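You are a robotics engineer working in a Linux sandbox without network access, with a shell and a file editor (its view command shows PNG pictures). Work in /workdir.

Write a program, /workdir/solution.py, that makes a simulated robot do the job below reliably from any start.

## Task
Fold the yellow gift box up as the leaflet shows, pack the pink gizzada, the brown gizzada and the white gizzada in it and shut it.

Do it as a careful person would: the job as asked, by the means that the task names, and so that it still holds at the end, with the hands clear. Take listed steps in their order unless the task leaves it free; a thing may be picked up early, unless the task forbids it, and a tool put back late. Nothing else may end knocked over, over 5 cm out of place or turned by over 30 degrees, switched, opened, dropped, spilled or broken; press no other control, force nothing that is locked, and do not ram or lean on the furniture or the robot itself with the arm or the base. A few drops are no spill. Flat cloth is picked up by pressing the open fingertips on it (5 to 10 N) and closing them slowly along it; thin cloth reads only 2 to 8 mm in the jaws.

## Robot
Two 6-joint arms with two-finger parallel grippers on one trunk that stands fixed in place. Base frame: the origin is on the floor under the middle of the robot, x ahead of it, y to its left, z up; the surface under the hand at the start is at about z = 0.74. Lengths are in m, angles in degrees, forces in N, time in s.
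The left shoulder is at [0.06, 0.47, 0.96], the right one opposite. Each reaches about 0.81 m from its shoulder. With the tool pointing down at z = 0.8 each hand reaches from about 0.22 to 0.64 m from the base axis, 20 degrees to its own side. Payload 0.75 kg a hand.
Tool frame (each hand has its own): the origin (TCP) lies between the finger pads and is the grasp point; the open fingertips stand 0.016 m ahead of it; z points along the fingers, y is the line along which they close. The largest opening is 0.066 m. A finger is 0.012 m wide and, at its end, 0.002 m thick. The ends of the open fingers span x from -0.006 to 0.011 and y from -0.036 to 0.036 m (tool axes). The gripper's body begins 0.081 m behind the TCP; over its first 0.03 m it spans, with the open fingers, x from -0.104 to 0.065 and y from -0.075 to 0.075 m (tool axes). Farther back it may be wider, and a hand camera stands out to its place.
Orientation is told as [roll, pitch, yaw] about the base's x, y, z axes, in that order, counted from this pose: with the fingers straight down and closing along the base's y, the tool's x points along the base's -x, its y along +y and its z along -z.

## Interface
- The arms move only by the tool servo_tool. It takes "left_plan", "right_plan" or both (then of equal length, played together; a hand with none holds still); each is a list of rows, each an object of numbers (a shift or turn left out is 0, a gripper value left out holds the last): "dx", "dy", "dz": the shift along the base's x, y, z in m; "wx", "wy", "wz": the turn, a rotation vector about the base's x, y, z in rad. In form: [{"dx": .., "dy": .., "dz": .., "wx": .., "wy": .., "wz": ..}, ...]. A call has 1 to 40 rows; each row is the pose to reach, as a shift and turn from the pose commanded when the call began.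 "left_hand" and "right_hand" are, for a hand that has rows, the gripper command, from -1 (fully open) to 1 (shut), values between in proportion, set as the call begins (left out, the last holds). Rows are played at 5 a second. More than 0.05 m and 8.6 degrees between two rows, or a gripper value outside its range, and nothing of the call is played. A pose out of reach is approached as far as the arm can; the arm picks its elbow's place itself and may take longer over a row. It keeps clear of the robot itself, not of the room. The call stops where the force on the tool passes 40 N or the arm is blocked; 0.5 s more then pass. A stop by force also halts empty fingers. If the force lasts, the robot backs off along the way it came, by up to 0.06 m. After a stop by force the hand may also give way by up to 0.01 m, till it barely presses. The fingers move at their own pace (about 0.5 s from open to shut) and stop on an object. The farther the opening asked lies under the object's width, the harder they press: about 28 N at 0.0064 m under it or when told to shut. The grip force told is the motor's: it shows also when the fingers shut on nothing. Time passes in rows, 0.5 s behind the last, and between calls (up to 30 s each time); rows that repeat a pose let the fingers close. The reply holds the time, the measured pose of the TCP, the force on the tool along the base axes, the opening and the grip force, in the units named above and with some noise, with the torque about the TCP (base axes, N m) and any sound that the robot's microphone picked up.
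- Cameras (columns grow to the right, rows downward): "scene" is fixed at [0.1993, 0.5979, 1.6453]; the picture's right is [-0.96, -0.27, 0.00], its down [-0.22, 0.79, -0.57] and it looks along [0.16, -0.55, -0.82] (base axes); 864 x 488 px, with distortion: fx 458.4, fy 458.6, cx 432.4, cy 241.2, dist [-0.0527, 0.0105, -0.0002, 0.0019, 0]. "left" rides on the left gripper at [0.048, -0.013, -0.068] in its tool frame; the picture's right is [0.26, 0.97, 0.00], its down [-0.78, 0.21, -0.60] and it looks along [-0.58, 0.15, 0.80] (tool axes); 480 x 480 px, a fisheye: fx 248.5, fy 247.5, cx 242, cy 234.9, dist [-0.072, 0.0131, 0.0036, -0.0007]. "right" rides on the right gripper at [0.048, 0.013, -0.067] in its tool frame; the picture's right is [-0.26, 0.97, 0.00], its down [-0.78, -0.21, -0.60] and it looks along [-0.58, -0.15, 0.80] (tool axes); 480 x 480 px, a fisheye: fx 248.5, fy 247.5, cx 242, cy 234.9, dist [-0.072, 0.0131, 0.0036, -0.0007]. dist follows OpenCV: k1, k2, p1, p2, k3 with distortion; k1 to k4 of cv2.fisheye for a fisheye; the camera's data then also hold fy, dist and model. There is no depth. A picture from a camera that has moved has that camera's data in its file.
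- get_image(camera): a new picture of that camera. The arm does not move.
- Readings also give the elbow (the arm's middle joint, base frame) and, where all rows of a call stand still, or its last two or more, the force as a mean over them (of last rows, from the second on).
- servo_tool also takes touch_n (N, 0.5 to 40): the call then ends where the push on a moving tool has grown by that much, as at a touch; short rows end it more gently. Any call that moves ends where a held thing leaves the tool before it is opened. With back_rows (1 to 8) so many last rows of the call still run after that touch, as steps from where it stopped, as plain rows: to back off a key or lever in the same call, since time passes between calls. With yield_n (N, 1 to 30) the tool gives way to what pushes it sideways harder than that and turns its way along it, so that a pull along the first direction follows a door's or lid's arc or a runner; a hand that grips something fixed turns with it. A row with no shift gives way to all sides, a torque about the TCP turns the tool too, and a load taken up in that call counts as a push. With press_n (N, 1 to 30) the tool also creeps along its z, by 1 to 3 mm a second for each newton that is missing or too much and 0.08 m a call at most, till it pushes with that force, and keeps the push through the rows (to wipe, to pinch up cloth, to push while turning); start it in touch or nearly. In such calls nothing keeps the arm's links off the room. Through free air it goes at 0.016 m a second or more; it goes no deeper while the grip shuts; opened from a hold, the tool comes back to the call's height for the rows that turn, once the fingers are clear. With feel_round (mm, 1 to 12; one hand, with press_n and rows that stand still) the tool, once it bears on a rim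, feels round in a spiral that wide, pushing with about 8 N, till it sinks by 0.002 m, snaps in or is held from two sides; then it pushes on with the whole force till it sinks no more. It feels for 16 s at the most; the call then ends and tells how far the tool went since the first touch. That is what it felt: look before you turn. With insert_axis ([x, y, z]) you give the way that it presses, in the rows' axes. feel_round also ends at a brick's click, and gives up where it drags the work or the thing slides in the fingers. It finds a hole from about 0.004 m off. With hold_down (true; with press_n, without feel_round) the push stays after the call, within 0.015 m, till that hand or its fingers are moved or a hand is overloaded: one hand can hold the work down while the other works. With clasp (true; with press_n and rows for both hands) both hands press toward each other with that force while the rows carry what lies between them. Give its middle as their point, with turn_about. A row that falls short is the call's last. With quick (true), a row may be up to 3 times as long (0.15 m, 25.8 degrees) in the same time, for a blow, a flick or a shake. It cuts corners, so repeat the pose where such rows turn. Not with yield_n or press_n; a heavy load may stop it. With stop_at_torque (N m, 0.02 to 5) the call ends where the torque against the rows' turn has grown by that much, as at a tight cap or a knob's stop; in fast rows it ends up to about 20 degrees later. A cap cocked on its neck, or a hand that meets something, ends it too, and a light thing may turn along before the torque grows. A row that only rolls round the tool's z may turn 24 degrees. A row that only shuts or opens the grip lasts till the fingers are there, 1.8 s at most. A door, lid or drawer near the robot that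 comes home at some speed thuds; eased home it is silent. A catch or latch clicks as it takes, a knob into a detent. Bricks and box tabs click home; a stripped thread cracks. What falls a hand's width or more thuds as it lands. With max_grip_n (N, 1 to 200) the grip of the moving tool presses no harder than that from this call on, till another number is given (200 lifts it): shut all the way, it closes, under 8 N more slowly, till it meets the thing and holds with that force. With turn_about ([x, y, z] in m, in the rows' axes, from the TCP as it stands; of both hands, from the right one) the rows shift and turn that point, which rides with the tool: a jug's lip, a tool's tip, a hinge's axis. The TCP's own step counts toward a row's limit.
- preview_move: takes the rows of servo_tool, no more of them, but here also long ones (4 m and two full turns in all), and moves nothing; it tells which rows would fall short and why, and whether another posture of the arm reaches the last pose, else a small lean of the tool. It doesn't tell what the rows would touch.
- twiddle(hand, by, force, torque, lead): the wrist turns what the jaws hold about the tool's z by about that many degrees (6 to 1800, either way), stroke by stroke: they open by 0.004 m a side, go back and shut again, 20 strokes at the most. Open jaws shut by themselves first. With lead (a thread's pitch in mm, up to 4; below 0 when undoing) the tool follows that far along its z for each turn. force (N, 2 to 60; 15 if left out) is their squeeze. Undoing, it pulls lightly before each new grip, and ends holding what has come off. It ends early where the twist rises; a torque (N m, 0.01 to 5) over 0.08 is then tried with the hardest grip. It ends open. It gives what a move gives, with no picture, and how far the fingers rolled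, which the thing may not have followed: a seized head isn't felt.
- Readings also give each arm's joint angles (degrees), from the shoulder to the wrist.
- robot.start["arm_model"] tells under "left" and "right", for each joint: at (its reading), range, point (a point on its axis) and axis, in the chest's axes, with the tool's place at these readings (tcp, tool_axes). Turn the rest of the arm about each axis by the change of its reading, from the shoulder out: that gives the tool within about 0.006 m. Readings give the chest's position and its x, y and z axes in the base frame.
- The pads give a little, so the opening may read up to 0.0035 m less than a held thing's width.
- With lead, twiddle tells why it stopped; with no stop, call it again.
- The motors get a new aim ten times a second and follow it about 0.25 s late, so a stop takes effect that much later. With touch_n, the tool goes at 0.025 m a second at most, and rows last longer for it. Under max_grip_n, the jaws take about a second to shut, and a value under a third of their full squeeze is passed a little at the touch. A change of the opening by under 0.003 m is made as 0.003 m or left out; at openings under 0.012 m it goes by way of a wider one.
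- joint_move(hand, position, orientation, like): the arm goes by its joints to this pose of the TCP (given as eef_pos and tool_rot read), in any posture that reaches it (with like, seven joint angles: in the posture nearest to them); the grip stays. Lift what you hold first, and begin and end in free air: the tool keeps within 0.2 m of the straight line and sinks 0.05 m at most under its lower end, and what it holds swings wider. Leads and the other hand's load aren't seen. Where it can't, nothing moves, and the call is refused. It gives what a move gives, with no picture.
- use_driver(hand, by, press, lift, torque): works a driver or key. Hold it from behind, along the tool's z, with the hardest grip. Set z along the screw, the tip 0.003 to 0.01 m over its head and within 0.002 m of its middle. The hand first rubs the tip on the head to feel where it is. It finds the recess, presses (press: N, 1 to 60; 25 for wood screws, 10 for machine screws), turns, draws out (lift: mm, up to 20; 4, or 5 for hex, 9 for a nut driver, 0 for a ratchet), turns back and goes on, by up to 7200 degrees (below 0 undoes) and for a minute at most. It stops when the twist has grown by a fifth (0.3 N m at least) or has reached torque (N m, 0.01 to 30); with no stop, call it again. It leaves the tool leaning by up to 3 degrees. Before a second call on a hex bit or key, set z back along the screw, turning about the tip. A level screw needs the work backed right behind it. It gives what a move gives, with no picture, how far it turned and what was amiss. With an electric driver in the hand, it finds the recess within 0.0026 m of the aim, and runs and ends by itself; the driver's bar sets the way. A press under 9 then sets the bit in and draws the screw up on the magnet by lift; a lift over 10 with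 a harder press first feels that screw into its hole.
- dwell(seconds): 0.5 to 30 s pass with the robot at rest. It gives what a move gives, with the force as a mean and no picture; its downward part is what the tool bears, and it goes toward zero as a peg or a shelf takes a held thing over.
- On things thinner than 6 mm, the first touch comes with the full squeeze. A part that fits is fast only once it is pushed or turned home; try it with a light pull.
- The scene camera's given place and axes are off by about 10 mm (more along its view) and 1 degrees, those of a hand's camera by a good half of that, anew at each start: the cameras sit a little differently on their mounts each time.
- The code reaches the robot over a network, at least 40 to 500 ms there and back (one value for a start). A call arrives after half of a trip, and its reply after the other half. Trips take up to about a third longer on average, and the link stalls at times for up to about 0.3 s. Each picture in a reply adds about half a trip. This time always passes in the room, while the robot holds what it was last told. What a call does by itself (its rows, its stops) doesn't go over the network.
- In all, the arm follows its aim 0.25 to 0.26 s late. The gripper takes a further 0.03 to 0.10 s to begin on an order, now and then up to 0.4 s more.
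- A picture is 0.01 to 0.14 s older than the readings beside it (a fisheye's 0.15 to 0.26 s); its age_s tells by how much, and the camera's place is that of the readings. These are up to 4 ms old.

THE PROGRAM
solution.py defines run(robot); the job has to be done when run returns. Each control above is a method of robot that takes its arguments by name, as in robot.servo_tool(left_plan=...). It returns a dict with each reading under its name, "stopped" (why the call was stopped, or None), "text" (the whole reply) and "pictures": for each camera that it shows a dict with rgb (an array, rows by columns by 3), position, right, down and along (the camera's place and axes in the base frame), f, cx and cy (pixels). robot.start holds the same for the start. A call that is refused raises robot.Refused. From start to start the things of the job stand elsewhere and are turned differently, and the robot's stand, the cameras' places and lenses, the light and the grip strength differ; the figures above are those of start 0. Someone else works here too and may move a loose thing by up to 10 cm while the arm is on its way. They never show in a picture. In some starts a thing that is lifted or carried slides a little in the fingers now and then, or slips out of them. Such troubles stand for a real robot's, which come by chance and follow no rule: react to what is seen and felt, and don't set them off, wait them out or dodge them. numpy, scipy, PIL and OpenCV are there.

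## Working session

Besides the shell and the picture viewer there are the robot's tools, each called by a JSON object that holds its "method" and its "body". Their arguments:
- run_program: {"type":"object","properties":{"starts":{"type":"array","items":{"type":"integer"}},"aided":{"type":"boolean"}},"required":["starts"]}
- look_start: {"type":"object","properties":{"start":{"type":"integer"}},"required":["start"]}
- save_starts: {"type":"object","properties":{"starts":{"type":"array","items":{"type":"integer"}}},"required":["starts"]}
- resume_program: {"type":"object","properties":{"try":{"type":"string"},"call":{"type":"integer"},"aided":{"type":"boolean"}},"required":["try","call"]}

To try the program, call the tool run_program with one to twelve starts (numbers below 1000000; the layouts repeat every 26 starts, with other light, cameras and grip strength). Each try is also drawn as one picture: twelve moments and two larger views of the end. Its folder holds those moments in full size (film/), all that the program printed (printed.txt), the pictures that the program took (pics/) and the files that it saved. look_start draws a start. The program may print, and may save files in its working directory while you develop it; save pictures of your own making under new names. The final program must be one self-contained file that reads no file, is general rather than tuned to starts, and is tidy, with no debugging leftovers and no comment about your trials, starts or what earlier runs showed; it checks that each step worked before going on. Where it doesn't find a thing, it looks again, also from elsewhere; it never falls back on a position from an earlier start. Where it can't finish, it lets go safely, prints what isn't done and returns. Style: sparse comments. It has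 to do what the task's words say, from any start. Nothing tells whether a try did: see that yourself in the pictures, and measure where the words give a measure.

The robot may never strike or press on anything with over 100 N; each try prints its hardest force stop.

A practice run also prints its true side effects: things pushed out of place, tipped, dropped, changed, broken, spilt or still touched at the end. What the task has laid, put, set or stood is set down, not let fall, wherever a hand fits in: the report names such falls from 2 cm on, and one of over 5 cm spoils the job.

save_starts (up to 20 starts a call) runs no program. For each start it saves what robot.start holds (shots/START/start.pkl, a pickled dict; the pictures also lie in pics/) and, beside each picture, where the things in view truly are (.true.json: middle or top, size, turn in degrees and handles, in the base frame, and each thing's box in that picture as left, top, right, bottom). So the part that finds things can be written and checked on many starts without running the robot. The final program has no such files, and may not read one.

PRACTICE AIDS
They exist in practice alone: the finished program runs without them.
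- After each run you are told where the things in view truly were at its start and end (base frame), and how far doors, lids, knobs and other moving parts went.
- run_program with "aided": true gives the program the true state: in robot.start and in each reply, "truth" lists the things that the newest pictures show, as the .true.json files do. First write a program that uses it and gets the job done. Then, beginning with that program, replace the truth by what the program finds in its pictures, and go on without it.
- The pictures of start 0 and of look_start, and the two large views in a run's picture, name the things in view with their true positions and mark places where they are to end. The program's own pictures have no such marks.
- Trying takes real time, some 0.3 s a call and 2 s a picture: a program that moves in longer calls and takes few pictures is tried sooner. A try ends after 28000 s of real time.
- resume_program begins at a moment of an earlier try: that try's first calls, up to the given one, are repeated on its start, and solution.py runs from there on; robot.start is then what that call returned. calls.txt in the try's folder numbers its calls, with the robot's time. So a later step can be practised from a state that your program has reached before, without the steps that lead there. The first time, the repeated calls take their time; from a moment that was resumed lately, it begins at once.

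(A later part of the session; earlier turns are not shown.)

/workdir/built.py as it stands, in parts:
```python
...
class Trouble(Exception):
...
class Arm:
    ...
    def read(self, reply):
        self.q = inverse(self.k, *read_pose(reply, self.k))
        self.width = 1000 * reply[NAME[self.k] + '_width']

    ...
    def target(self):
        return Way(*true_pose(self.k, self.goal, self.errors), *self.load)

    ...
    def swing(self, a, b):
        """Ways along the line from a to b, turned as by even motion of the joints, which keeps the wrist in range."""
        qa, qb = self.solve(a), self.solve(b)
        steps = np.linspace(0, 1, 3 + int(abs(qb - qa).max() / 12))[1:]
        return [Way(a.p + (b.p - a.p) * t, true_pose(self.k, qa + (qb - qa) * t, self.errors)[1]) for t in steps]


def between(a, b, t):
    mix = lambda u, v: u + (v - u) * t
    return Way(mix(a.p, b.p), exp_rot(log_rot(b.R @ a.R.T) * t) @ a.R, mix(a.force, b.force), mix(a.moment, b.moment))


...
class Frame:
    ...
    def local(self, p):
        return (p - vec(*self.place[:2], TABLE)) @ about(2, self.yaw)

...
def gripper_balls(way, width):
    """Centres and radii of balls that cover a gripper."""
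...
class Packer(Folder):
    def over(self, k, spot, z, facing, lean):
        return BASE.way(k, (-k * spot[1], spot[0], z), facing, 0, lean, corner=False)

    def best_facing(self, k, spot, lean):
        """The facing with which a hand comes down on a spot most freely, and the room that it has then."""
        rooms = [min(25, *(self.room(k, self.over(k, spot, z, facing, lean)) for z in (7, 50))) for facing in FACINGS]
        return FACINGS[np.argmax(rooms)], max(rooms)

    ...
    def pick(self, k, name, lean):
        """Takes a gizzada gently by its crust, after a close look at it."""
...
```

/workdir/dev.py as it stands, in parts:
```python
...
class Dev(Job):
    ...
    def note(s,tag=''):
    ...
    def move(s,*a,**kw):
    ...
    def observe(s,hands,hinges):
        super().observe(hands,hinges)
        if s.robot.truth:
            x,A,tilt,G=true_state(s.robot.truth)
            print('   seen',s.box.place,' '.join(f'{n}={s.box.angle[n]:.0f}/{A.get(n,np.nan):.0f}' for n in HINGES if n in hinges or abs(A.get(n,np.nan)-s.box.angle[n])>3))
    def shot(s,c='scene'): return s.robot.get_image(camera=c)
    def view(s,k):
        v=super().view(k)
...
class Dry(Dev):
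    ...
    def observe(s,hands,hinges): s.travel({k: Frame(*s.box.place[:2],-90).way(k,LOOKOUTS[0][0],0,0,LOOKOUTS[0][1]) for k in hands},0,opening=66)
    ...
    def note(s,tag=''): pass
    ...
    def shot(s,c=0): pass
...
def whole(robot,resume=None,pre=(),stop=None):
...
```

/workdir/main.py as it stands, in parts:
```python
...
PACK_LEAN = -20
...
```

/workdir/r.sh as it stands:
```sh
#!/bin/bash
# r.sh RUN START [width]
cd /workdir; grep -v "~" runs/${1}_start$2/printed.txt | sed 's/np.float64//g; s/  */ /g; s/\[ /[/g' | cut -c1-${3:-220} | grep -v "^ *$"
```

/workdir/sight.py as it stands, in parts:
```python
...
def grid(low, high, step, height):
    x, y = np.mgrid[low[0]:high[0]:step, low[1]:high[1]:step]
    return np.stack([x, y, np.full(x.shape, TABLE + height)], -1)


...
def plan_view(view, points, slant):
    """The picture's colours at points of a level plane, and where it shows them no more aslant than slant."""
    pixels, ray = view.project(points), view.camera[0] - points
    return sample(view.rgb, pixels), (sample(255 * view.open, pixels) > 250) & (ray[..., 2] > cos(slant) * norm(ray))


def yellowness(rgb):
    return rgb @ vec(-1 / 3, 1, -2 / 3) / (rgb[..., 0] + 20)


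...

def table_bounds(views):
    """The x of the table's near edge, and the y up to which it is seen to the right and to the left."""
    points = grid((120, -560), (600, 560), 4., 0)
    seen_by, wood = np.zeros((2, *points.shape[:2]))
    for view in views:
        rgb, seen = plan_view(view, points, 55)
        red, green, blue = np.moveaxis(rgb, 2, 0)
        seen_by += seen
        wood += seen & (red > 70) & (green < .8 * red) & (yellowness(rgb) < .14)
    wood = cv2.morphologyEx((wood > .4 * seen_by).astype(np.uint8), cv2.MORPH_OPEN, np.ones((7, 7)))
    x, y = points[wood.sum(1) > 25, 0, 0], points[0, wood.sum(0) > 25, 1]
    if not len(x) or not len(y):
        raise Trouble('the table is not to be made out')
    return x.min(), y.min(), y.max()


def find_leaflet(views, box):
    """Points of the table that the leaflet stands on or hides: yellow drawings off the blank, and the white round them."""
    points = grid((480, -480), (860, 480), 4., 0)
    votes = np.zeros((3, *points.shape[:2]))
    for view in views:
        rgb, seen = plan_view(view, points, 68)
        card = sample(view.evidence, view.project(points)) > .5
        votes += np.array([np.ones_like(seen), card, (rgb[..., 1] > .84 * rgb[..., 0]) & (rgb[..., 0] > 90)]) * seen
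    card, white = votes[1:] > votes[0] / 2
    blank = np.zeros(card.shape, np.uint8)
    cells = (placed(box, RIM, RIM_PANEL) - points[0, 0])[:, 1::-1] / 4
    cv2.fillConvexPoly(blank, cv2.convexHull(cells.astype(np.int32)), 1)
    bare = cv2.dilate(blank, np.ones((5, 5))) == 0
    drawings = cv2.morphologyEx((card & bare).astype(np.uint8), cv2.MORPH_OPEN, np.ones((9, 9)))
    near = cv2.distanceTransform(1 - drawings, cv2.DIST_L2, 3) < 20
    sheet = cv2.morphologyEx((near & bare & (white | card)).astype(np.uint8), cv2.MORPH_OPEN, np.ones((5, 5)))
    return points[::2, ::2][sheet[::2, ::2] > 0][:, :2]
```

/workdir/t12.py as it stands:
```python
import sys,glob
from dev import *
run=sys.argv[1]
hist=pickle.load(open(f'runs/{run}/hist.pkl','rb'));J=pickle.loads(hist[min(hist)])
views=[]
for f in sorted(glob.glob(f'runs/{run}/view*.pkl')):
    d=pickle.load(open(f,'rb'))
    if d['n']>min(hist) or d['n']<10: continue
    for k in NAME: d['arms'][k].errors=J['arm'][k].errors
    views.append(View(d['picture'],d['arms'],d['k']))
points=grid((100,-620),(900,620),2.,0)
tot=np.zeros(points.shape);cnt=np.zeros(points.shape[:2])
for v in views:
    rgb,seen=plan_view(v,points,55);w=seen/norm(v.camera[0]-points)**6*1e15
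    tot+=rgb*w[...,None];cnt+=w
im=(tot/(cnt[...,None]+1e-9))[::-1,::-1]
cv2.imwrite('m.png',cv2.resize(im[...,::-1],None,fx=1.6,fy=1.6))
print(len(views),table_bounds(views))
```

View /workdir/m.png

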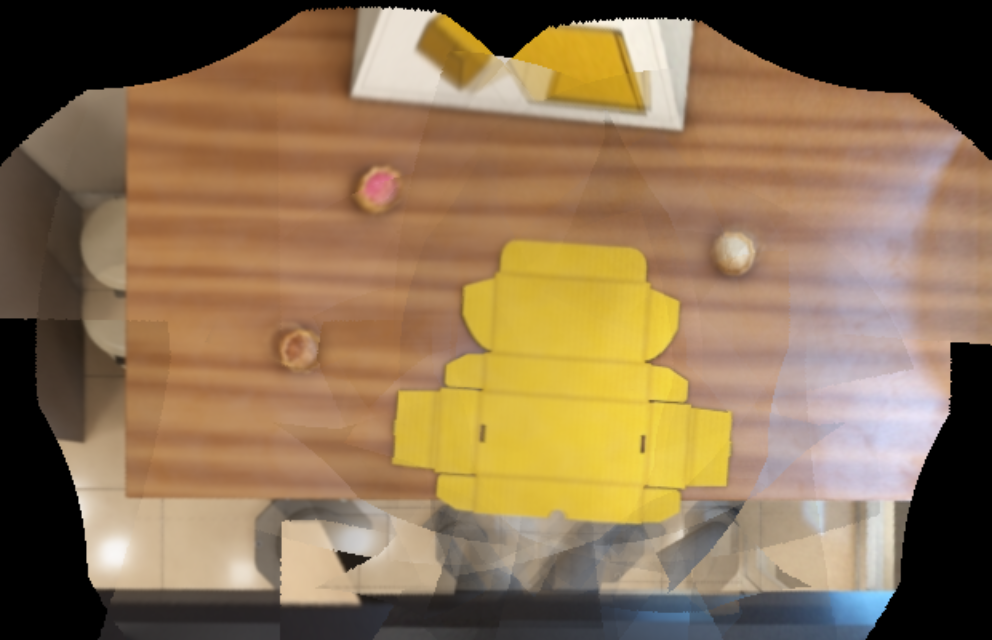

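```bash
cd /workdir && cat > solution.py <<'EOF'
import sys; sys.path.insert(0,'/workdir')
from dev import *
def probe(j):
    k=LEFT;name='pink'
    lean = max((PACK_LEAN, -30, -40), key=lambda lean: min(j.best_facing(k, j.cakes[name], lean)[1], 15))
    spot=vec(461,340);facing=j.best_facing(k,spot,lean)[0];print(lean,j.best_facing(k, j.cakes[name], lean),facing)
    j.pick(k,name,lean)
    a=j.arm[k].target();b=j.over(k,spot,30,facing,lean)
    for t in np.linspace(0,1,13)[1:]:
        j.move({k:between(a,b,t)});j.note('step')
    j.shot()
    raise SystemExit
import dev;dev.probe=probe
def run(robot):
    whole(robot,resume=('067_start15',125),pre=['probe(j)'])
EOF
```

```text
(no output)
```

{"method": "resume_program", "body": {"try": "067_start15", "call": 125, "aided": true}}

```text
start 15: the program ran to its end; ended at 275 s after 11 calls; force stops 0; side effects: pink gizzada is still touched; picture: runs/068_start15/film.png
truly, at the start (base frame, m): yellow gift box middle [0.352, -0.083, 0.741], turned -94.0 degrees; pink gizzada middle [0.655, 0.154, 0.749], turned 58.0 degrees; yellow gift box inside top [0.356, -0.083, 0.743], turned -94.0 degrees; brown gizzada middle [0.461, 0.248, 0.749], turned -130.0 degrees; white gizzada middle [0.579, -0.298, 0.749], turned -20.0 degrees; yellow gift box left inner wall middle [0.364, 0.103, 0.741], turned to 0.0 degrees (shut 90.0, open 0.0); yellow gift box left wall top middle [0.362, 0.077, 0.741], turned to 0.0 degrees (shut 90.0, open 0.0); yellow gift box left outer wall middle [0.36, 0.05, 0.741], turned to -0.0 degrees (shut 90.0, open 0.0); yellow gift box left front ear middle [0.286, 0.049, 0.741], turned to -0.0 degrees (shut 90.0, open 0.0); yellow gift box left back ear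 middle [0.434, 0.04, 0.741], turned to 0.0 degrees (shut 90.0, open 0.0); yellow gift box right outer wall middle [0.344, -0.215, 0.741], turned to -0.0 degrees (shut 90.0, open 0.0); yellow gift box right back ear middle [0.418, -0.214, 0.741], turned to 0.0 degrees (shut 90.0, open 0.0); yellow gift box right wall top middle [0.342, -0.242, 0.741], turned to 0.0 degrees (shut 90.0, open 0.0); yellow gift box right inner wall middle [0.341, -0.269, 0.741], turned to 0.0 degrees (shut 90.0, open 0.0); yellow gift box right front ear middle [0.27, -0.205, 0.741], turned to -0.0 degrees (shut 90.0, open 0.0); yellow gift box back wall middle [0.428, -0.087, 0.741], turned to -0.0 degrees (shut 90.0, open 0.0)
truly, at the end (base frame, m): yellow gift box middle [0.352, -0.083, 0.741], turned -94.0 degrees; pink gizzada middle [0.563, 0.203, 0.771], turned 81.0 degrees; yellow gift box inside top [0.356, -0.083, 0.743], turned -94.0 degrees; brown gizzada middle [0.461, 0.248, 0.749], turned -130.0 degrees; white gizzada middle [0.579, -0.298, 0.749], turned -20.0 degrees; yellow gift box left lid wing middle [0.51, 0.022, 0.741], turned to 0.0 degrees (shut 90.0, open 0.0); yellow gift box left back ear middle [0.434, 0.04, 0.741], turned to 0.0 degrees (shut 90.0, open 0.0); yellow gift box left inner wall middle [0.364, 0.103, 0.741], turned to 0.0 degrees (shut 90.0, open 0.0); yellow gift box right outer wall middle [0.344, -0.215, 0.741], turned to -0.0 degrees (shut 90.0, open 0.0); yellow gift box right wall top middle [0.342, -0.242, 0.741], turned to 0.0 degrees (shut 90.0, open 0.0); yellow gift box right back ear middle [0.418, -0.214, 0.741], turned to 0.0 degrees (shut 90.0, open 0.0); yellow gift box right inner wall middle [0.341, -0.269, 0.741], turned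 to 0.0 degrees (shut 90.0, open 0.0); yellow gift box left wall top middle [0.362, 0.077, 0.741], turned to 0.0 degrees (shut 90.0, open 0.0); yellow gift box right front ear middle [0.27, -0.205, 0.741], turned to -0.0 degrees (shut 90.0, open 0.0); yellow gift box right lid wing middle [0.495, -0.206, 0.741], turned to 0.0 degrees (shut 90.0, open 0.0); yellow gift box left outer wall middle [0.36, 0.05, 0.741], turned to -0.0 degrees (shut 90.0, open 0.0)
truly, parts that move: yellow gift box left inner wall turns from 90 (shut) to 0 (open) degrees: 0 at the start, 0 to 0 on the way, 0 at the end; yellow gift box left wall top turns from 90 (shut) to 0 (open) degrees: 0 at the start, 0 to 0 on the way, 0 at the end; yellow gift box left outer wall turns from 90 (shut) to 0 (open) degrees: -0 at the start, -0 to -0 on the way, -0 at the end; yellow gift box left front ear turns from 90 (shut) to 0 (open) degrees: -0 at the start, -0 to -0 on the way, -0 at the end; yellow gift box left back ear turns from 90 (shut) to 0 (open) degrees: 0 at the start, 0 to 0 on the way, 0 at the end; yellow gift box right outer wall turns from 90 (shut) to 0 (open) degrees: -0 at the start, -0 to -0 on the way, -0 at the end; yellow gift box right back ear turns from 90 (shut) to 0 (open) degrees: 0 at the start, 0 to 0 on the way, 0 at the end; yellow gift box right wall top turns from 90 (shut) to 0 (open) degrees: 0 at the start, 0 to 0 on the way, 0 at the end
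```

```bash
cd /workdir && ./r.sh 068 15 300; grep "~" runs/067_start15/printed.txt | head; sed -n 1,40p geo.py; sed -n 125,137p runs/067_start15/calls.txt | cut -c1-200
```

```text
-40 (150, (11.455133758372028)) 90
 cake pink 0.099 [637.3 99.5 755.5] [184. 97. 117.] -0.21 next 0.0
129 round | l [-200 273 8] e[1 0 1] w66 g0 | r [138 27 206] e[0 -2 -2] w66 g0 | pink [-203.9 274.1 9. ] | brown [-338.1 87.9 9. ] | white [199.1 241.2 9. ] | box d[-1. 1.] 0.2 
130 gripped | l [-200 275 8] e[1 2 1] w47 g2 | pink [-203.9 274.1 10. ] | box d[-1. 1.] 0.2 
131 lifted | l [-202 273 28] e[-1 0 -2] w47 g3 | pink [-204.8 272. 29. ] | box d[-1. 1.] 0.2 
132 step | l [-220 257 29] e[0 -1 -1] w47 g2 | pink [-222.8 255.8 31. ] | box d[-1. 0.9] 0.2 
133 step | l [-239 241 29] e[0 0 -1] w47 g2 | pink [-241.8 240.5 30. ] | box d[-1. 0.9] 0.2 
134 step | l [-258 225 29] e[0 0 -1] w47 g2 | pink [-260.8 224.2 31. ] | box d[-1. 0.9] 0.2 
135 step | l [-278 209 28] e[0 0 -2] w47 g2 | pink [-280.8 207.9 30. ] | box d[-1. 0.9] 0.2 
136 step | l [-297 194 29] e[0 1 -1] w47 g2 | pink [-299.9 193.6 31. ] | box d[-1. 0.9] 0.2 
 q left [26. 36. 106. 124. 3. 52.]
== FAILED pre: eval(st,dict(globals(),j=job))
 File "<string>", line 1, in <module>
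 File "solution.py", line 10, in probe
 j.move({k:between(a,b,t)});j.note('step')
 File "/workdir/dev.py", line 86, in move
 try: super().move(*a,**kw)
 File "/workdir/core.py", line 238, in move
 raise Trouble(f'the {NAME[k]} hand cannot reach there')
core.Trouble: the left hand cannot reach there
136 exc | box d[-1. 0.9] 0.2 
    ~~~~~~~~^^
from blank import *
from scipy.spatial import ConvexHull
from functools import lru_cache
np.set_printoptions(precision=1,suppress=True,linewidth=200)
def bx(x,y,z): return np.array([(a,b,c) for a in x for b in y for c in z],float)
class Part:
    def __init__(s,V):
        h=ConvexHull(V);s.V=V[h.vertices];s.E=np.unique(h.equations.round(6),axis=0);s.T=V[h.simplices]
        e={tuple(sorted((t[i],t[i-1]))) for t in h.simplices for i in range(3)}
        s.P=np.concatenate([np.linspace(V[a],V[b],int(norm(V[a]-V[b])/6)+2) for a,b in e])
    def dist(s,P): return (P@s.E[:,:3].T+s.E[:,3]).max(1).min()
@lru_cache(None)
def parts(k,w):
    D={}
    for s,n in ((1,'f+'),(-1,'f-')):
        V=np.r_[bx((-6,6),(0,2),(0,)),bx((-20,20),(0,20),(-40,)),bx((-29,29),(2,26),(-60,)),bx((-29,29),(4,28),(-68,)),bx((-22,22),(5,28),(-97,))]
        V[:,1]=s*(V[:,1]+w/2);D[n]=Part(V)
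    D['rail']=Part(bx((-32,23),(-75,75),(-97,-118)))
    D['body']=Part(np.r_[bx((-40,20),(-26,26),(-118,)),bx((-38,38),(-38,38),(-160,-235))])
    D['d405']=Part(np.array([(x,y,z) for y in(-23,23) for x,z in((-40,-147),(-76,-153),(-108,-135),(-100,-107),(-66,-125),(-40,-128))],float))
    D['cam']=Part(np.array([(x,k*12+y,z) for y in(-12,12) for x,z in((22,-104),(22,-98),(50,-84),(63,-96),(48,-111))],float))
    return D
def _pts(poly):
    poly=np.array(poly,float)
    e=np.concatenate([np.linspace(a,b,int(norm(a-b)/2)+2) for a,b in zip(poly,np.roll(poly,-1,0))])
    g=np.mgrid[poly[:,0].min():poly[:,0].max():3,poly[:,1].min():poly[:,1].max():3].reshape(2,-1).T
    g=g[[cv2.pointPolygonTest(poly.astype(np.float32),tuple(p),False)>0 for p in g]]
    p=np.r_[e,g];return np.c_[p,np.full(len(p),1.5)]
PTS={n:_pts(v[4]) for n,v in PANELS.items()}
ARM={k:Arm.__new__(Arm) for k in NAME}
for k,a in ARM.items(): a.k=k;a.errors=np.zeros(15)
def mkbox(x=360,y=0,**A):
    b=Box();b.place=vec(x,y,-90)
    for n,v in A.items():
        for m in ([n] if n in HINGES else ['l'+n,'r'+n]): b.angle[m]=v
    return b
def forearm(k,way):
    q=ARM[k].solve(way);J=chain(k,q)[3];return np.linspace(J[3],J[2],12)
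def clear(box,hands,leaf=270):
    """hands: {k:(way,width)} -> {label: clearance}"""
125 250.6 s get_image
126 258.4 s servo_tool
127 259.7 s servo_tool
128 260.1 s get_image
129 262.4 s servo_tool
130 265.6 s servo_tool
131 267.2 s servo_tool
132 276.6 s servo_tool
133 278.4 s servo_tool
134 280.4 s servo_tool
135 282.2 s servo_tool
136 283.5 s servo_tool
137 288.4 s servo_tool
```

```bash
cd /workdir && python3 - <<'EOF'
s=open('solution.py').read()
s=s.replace("""    for t in np.linspace(0,1,13)[1:]:
        j.move({k:between(a,b,t)});j.note('step')
""","""    for w in j.arm[k].swing(a,b):
        c,r=gripper_balls(w,47);i=np.argmin(c[8:,2]-r[8:])+8
        j.move({k:w});j.note(f'step {j.box.local(c[i]).round()} {r[i]} {w.R[2].round(2)}')
""")
open('solution.py','w').write(s)
EOF
```

```text
(no output)
```

{"method": "resume_program", "body": {"try": "067_start15", "call": 125, "aided": true}}

```text
start 15: the program ran to its end; ended at 295 s after 22 calls; force stops 0; side effects: pink gizzada is still touched; picture: runs/069_start15/film.png
truly, at the start (base frame, m): yellow gift box middle [0.352, -0.083, 0.741], turned -94.0 degrees; pink gizzada middle [0.655, 0.154, 0.749], turned 58.0 degrees; yellow gift box inside top [0.356, -0.083, 0.743], turned -94.0 degrees; brown gizzada middle [0.461, 0.248, 0.749], turned -130.0 degrees; white gizzada middle [0.579, -0.298, 0.749], turned -20.0 degrees; yellow gift box left inner wall middle [0.364, 0.103, 0.741], turned to 0.0 degrees (shut 90.0, open 0.0); yellow gift box left wall top middle [0.362, 0.077, 0.741], turned to 0.0 degrees (shut 90.0, open 0.0); yellow gift box left outer wall middle [0.36, 0.05, 0.741], turned to -0.0 degrees (shut 90.0, open 0.0); yellow gift box left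 front ear middle [0.286, 0.049, 0.741], turned to -0.0 degrees (shut 90.0, open 0.0); yellow gift box left back ear middle [0.434, 0.04, 0.741], turned to 0.0 degrees (shut 90.0, open 0.0); yellow gift box right outer wall middle [0.344, -0.215, 0.741], turned to -0.0 degrees (shut 90.0, open 0.0); yellow gift box right back ear middle [0.418, -0.214, 0.741], turned to 0.0 degrees (shut 90.0, open 0.0); yellow gift box right wall top middle [0.342, -0.242, 0.741], turned to 0.0 degrees (shut 90.0, open 0.0); yellow gift box right inner wall middle [0.341, -0.269, 0.741], turned to 0.0 degrees (shut 90.0, open 0.0); yellow gift box right front ear middle [0.27, -0.205, 0.741], turned to -0.0 degrees (shut 90.0, open 0.0); yellow gift box back wall middle [0.428, -0.087, 0.741], turned to -0.0 degrees (shut 90.0, open 0.0)
truly, at the end (base frame, m): yellow gift box middle [0.352, -0.083, 0.741], turned -94.0 degrees; pink gizzada middle [0.46, 0.342, 0.771], turned 116.0 degrees; yellow gift box inside top [0.356, -0.083, 0.743], turned -94.0 degrees; brown gizzada middle [0.461, 0.248, 0.749], turned -130.0 degrees; white gizzada middle [0.579, -0.298, 0.749], turned -20.0 degrees; yellow gift box right outer wall middle [0.344, -0.215, 0.741], turned to -0.0 degrees (shut 90.0, open 0.0); yellow gift box right wall top middle [0.342, -0.242, 0.741], turned to 0.0 degrees (shut 90.0, open 0.0); yellow gift box right back ear middle [0.418, -0.214, 0.741], turned to 0.0 degrees (shut 90.0, open 0.0); yellow gift box right inner wall middle [0.341, -0.269, 0.741], turned to 0.0 degrees (shut 90.0, open 0.0); yellow gift box right front ear middle [0.27, -0.205, 0.741], turned to -0.0 degrees (shut 90.0, open 0.0); yellow gift box right lid wing middle [0.495, -0.206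, 0.741], turned to 0.0 degrees (shut 90.0, open 0.0); yellow gift box left inner wall middle [0.364, 0.103, 0.741], turned to 0.0 degrees (shut 90.0, open 0.0); yellow gift box back wall middle [0.428, -0.087, 0.741], turned to -0.0 degrees (shut 90.0, open 0.0); yellow gift box front wall middle [0.277, -0.078, 0.741], turned to 0.0 degrees (shut 90.0, open 0.0); yellow gift box left wall top middle [0.362, 0.077, 0.741], turned to 0.0 degrees (shut 90.0, open 0.0); yellow gift box lid middle [0.501, -0.092, 0.741], turned to -0.0 degrees (shut 90.0, open 0.0)
truly, parts that move: yellow gift box left inner wall turns from 90 (shut) to 0 (open) degrees: 0 at the start, 0 to 0 on the way, 0 at the end; yellow gift box left wall top turns from 90 (shut) to 0 (open) degrees: 0 at the start, 0 to 0 on the way, 0 at the end; yellow gift box left outer wall turns from 90 (shut) to 0 (open) degrees: -0 at the start, -0 to -0 on the way, -0 at the end; yellow gift box left front ear turns from 90 (shut) to 0 (open) degrees: -0 at the start, -0 to -0 on the way, -0 at the end; yellow gift box left back ear turns from 90 (shut) to 0 (open) degrees: 0 at the start, 0 to 0 on the way, 0 at the end; yellow gift box right outer wall turns from 90 (shut) to 0 (open) degrees: -0 at the start, -0 to -0 on the way, -0 at the end; yellow gift box right back ear turns from 90 (shut) to 0 (open) degrees: 0 at the start, 0 to 0 on the way, 0 at the end; yellow gift box right wall top turns from 90 (shut) to 0 (open) degrees: 0 at the start, 0 to 0 on the way, 0 at the end
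```

```bash
cd /workdir && ./r.sh 069 15 300
```

```text
-40 (150, (11.455133758372028)) 90
 cake pink 0.099 [637.3 98.5 755.5] [187. 100. 121.] -0.21 next 0.0
129 round | l [-202 273 7] e[0 0 0] w66 g0 | r [139 27 206] e[0 -2 -2] w66 g0 | pink [-203.9 274.1 9. ] | brown [-338.1 87.9 9. ] | white [199.1 241.2 9. ] | box d[-1. 1.] 0.2 
130 gripped | l [-201 275 8] e[1 2 1] w47 g2 | pink [-204. 275.1 9. ] | box d[-1. 1.] 0.2 
131 lifted | l [-202 273 27] e[-1 0 -3] w47 g2 | pink [-205.8 271.9 29. ] | box d[-1. 1.] 0.2 
132 step [-341. 199. 95.] 35.0 [0.5 -0.2 -0.8] | l [-215 258 28] e[1 -2 -2] w47 g2 | pink [-218.9 258. 30. ] | box d[-1. 0.9] 0.2 
133 step [-266. 159. 104.] 29.0 [0.3 -0.3 -0.9] | l [-231 248 28] e[0 0 -2] w47 g2 | pink [-234.2 247. 30. ] | box d[-1. 0.9] 0.2 
134 step [-286. 150. 106.] 29.0 [0.1 -0.4 -0.9] | l [-247 233 28] e[0 -2 -2] w47 g2 | pink [-249.3 232. 30. ] | box d[-1. 0.9] 0.2 
135 step [-306. 145. 111.] 29.0 [-0.2 -0.3 -0.9] | l [-263 221 29] e[-1 -1 -1] w47 g2 | pink [-264.5 220. 30. ] | box d[-1. 0.9] 0.2 
136 step [-260. 132. 102.] 21.0 [-0.3 -0.2 -0.9] | l [-277 210 29] e[0 0 -1] w47 g2 | pink [-279.8 208. 30. ] | box d[-1. 0.9] 0.2 
137 step [-283. 115. 98.] 21.0 [-0.4 -0. -0.9] | l [-291 197 29] e[1 0 -1] w47 g2 | pink [-293. 195.1 30. ] | box d[-1. 0.9] 0.2 
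138 step [-285. 100. 93.] 21.0 [-0.5 0.2 -0.9] | l [-308 184 29] e[0 0 -1] w47 g2 | pink [-310.1 181.9 30. ] | box d[-1. 0.9] 0.2 
139 step [-312. 84. 91.] 21.0 [-0.4 0.4 -0.8] | l [-323 171 29] e[1 0 -1] w47 g2 | pink [-324.3 169. 30. ] | box d[-1. 0.9] 0.2 
140 step [-275. 75. 89.] 29.0 [-0.2 0.5 -0.8] | l [-339 159 29] e[-1 0 -1] w47 g2 | pink [-341.6 156.8 30. ] | box d[-1. 0.9] 0.2 
141 step [-306. 47. 80.] 29.0 [-0. 0.6 -0.8] | l [-353 145 29] e[0 0 -1] w47 g2 | pink [-355.8 143.9 30. ] | box d[-1. 0.9] 0.2 
142 step [-342. 25. 77.] 29.0 [0.2 0.6 -0.8] | l [-370 133 29] e[-1 0 -1] w47 g2 | pink [-371.9 130.8 30. ] | box d[-1. 0.9] 0.2 
143 step [-381. 10. 79.] 29.0 [0.4 0.5 -0.8] | l [-385 120 29] e[-1 0 -1] w47 g2 | pink [-387.2 118.8 31. ] | box d[-1. 1.] 0.2 
144 step [-322. -15. 80.] 35.0 [0.5 0.4 -0.8] | l [-400 107 29] e[-1 0 -1] w47 g2 | pink [-402.4 105.8 31. ] | box d[-1. 1.] 0.2 
145 step [-368. -45. 74.] 35.0 [0.6 0.2 -0.8] | l [-416 95 29] e[-1 1 -1] w47 g2 | pink [-417.6 93.8 31. ] | box d[-1. 1.] 0.2 
146 step [-420. -64. 74.] 35.0 [0.6 -0. -0.8] | l [-430 83 29] e[0 1 -1] w47 g2 | pink [-431.8 80.8 31. ] | box d[-1. 1.] 0.2 
```

```bash
cd /workdir && for f in core blank sight eyes ops main dev; do cp $f.py old/${f}7.py; done && python3 - <<'EOF'
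import re
def sub(f,a,b):
    s=open(f).read();assert a in s,(f,a);open(f,'w').write(s.replace(a,b,1))
sub('dev.py',"        super().observe(hands,hinges)\n","        views=super().observe(hands,hinges)\n")
sub('dev.py',"-s.box.angle[n])>3))\n","-s.box.angle[n])>3))\n        return views\n")
sub('sight.py',"""    wood = cv2.morphologyEx((wood > .4 * seen_by).astype(np.uint8), cv2.MORPH_OPEN, np.ones((7, 7)))
    x, y = points[wood.sum(1) > 25, 0, 0], points[0, wood.sum(0) > 25, 1]
""","""    sure, glossy = (cv2.morphologyEx((wood > share * seen_by).astype(np.uint8), cv2.MORPH_OPEN, np.ones((7, 7))) for share in (.4, 0))
    x, y = points[sure.sum(1) > 25, 0, 0], points[0, glossy.sum(0) > 15, 1]
""")
EOF
for s in 1 8 11 15; do python3 t12.py 067_start$s 2>/dev/null; cp m.png m$s.png; done; python3 -c "
import cv2,numpy as np
I=[cv2.resize(cv2.imread(f'm{s}.png'),None,fx=.7,fy=.7) for s in (1,8,11,15)]
cv2.imwrite('m.png',np.vstack([np.hstack(I[:2]),np.hstack(I[2:])]))"; rm m?.png m??.png
```

```text
32 (np.float64(176.0), np.float64(-400.0), np.float64(472.0))
32 (np.float64(180.0), np.float64(-472.0), np.float64(552.0))
32 (np.float64(176.0), np.float64(-560.0), np.float64(468.0))
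32 (np.float64(276.0), np.float64(-396.0), np.float64(464.0))
```

View /workdir/m.png

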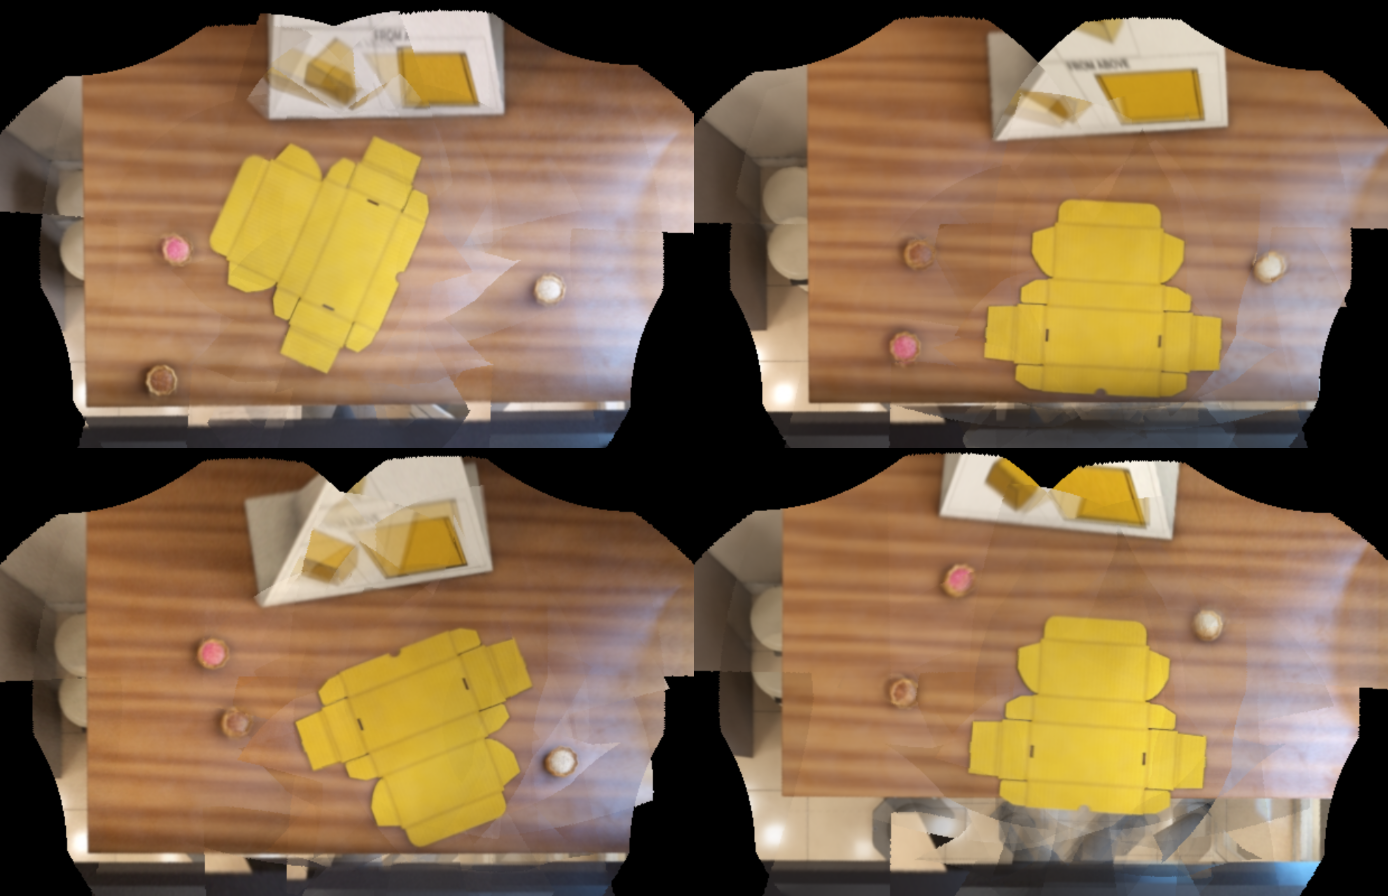

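```bash
cd /workdir && python3 - <<'EOF'
import re
def sub(f,a,b):
    s=open(f).read();assert a in s,(f,a);open(f,'w').write(s.replace(a,b,1))
s=open('sight.py').read()
i=s.index('def table_bounds');j=s.index('def find_leaflet')
s=s[:i]+'''def table_bounds(views):
    """The x of the table's near edge, and the y up to which its wood, or the sheen on that, is seen to either side."""
    points = grid((120, -560), (600, 560), 4., 0)
    votes = np.zeros((3, *points.shape[:2]))
    for view in views:
        rgb, seen = plan_view(view, points, 55)
        red, green, blue = np.moveaxis(rgb, 2, 0)
        wood = (red > 70) & (green < .8 * red) & (yellowness(rgb) < .14)
        sheen = (blue > 120) & (green < .47 * red + .5 * blue)
        votes += np.array([np.ones_like(seen), wood, wood | sheen]) * seen
    wood, top = (cv2.morphologyEx((v > .4 * votes[0]).astype(np.uint8), cv2.MORPH_OPEN, np.ones((7, 7))) for v in votes[1:])
    x, y = points[wood.sum(1) > 25, 0, 0], points[0, top.sum(0) > 25, 1]
    if not len(x) or not len(y):
        raise Trouble('the table is not to be made out')
    y = max(np.split(y, np.flatnonzero(np.diff(y) > 20) + 1), key=len)
    return x.min(), y.min(), y.max()


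'''+s[j:]
open('sight.py','w').write(s)
EOF
for s in 1 8 11 15; do python3 t12.py 067_start$s 2>/dev/null; done; ls runs | tail -12
```

```text
32 (np.float64(176.0), np.float64(-560.0), np.float64(-40.0))
32 (np.float64(180.0), np.float64(-20.0), np.float64(416.0))
32 (np.float64(176.0), np.float64(-96.0), np.float64(468.0))
32 (np.float64(276.0), np.float64(44.0), np.float64(464.0))
062_start5
062_start8
063_start22
064_start22
065_start22
066_start22
067_start1
067_start11
067_start15
067_start8
068_start15
069_start15
```

```bash
cd /workdir && python3 - <<'EOF'
def sub(f,a,b):
    s=open(f).read();assert a in s,(f,a);open(f,'w').write(s.replace(a,b,1))
sub('sight.py',"""        wood = (red > 70) & (green < .8 * red) & (yellowness(rgb) < .14)
        sheen = (blue > 120) & (green < .47 * red + .5 * blue)
        votes += np.array([np.ones_like(seen), wood, wood | sheen]) * seen
""","""        card, sheen = yellowness(rgb) > .14, (blue > 120) & (green < .48 * red + .5 * blue)
        wood = (red > 70) & (green < .8 * red) & ~card
        votes += np.array([np.ones_like(seen), wood, wood | sheen | card]) * seen
""")
sub('sight.py',"np.diff(y) > 20","np.diff(y) > 40")
EOF
for s in 1 8 11 15; do python3 t12.py 067_start$s 2>/dev/null; done;  ls runs/062_start5 | head -5
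```

```text
32 (np.float64(176.0), np.float64(-560.0), np.float64(468.0))
32 (np.float64(180.0), np.float64(-556.0), np.float64(416.0))
32 (np.float64(176.0), np.float64(-560.0), np.float64(468.0))
32 (np.float64(276.0), np.float64(-560.0), np.float64(464.0))
calls.txt
film
film.png
hist.pkl
pics
```

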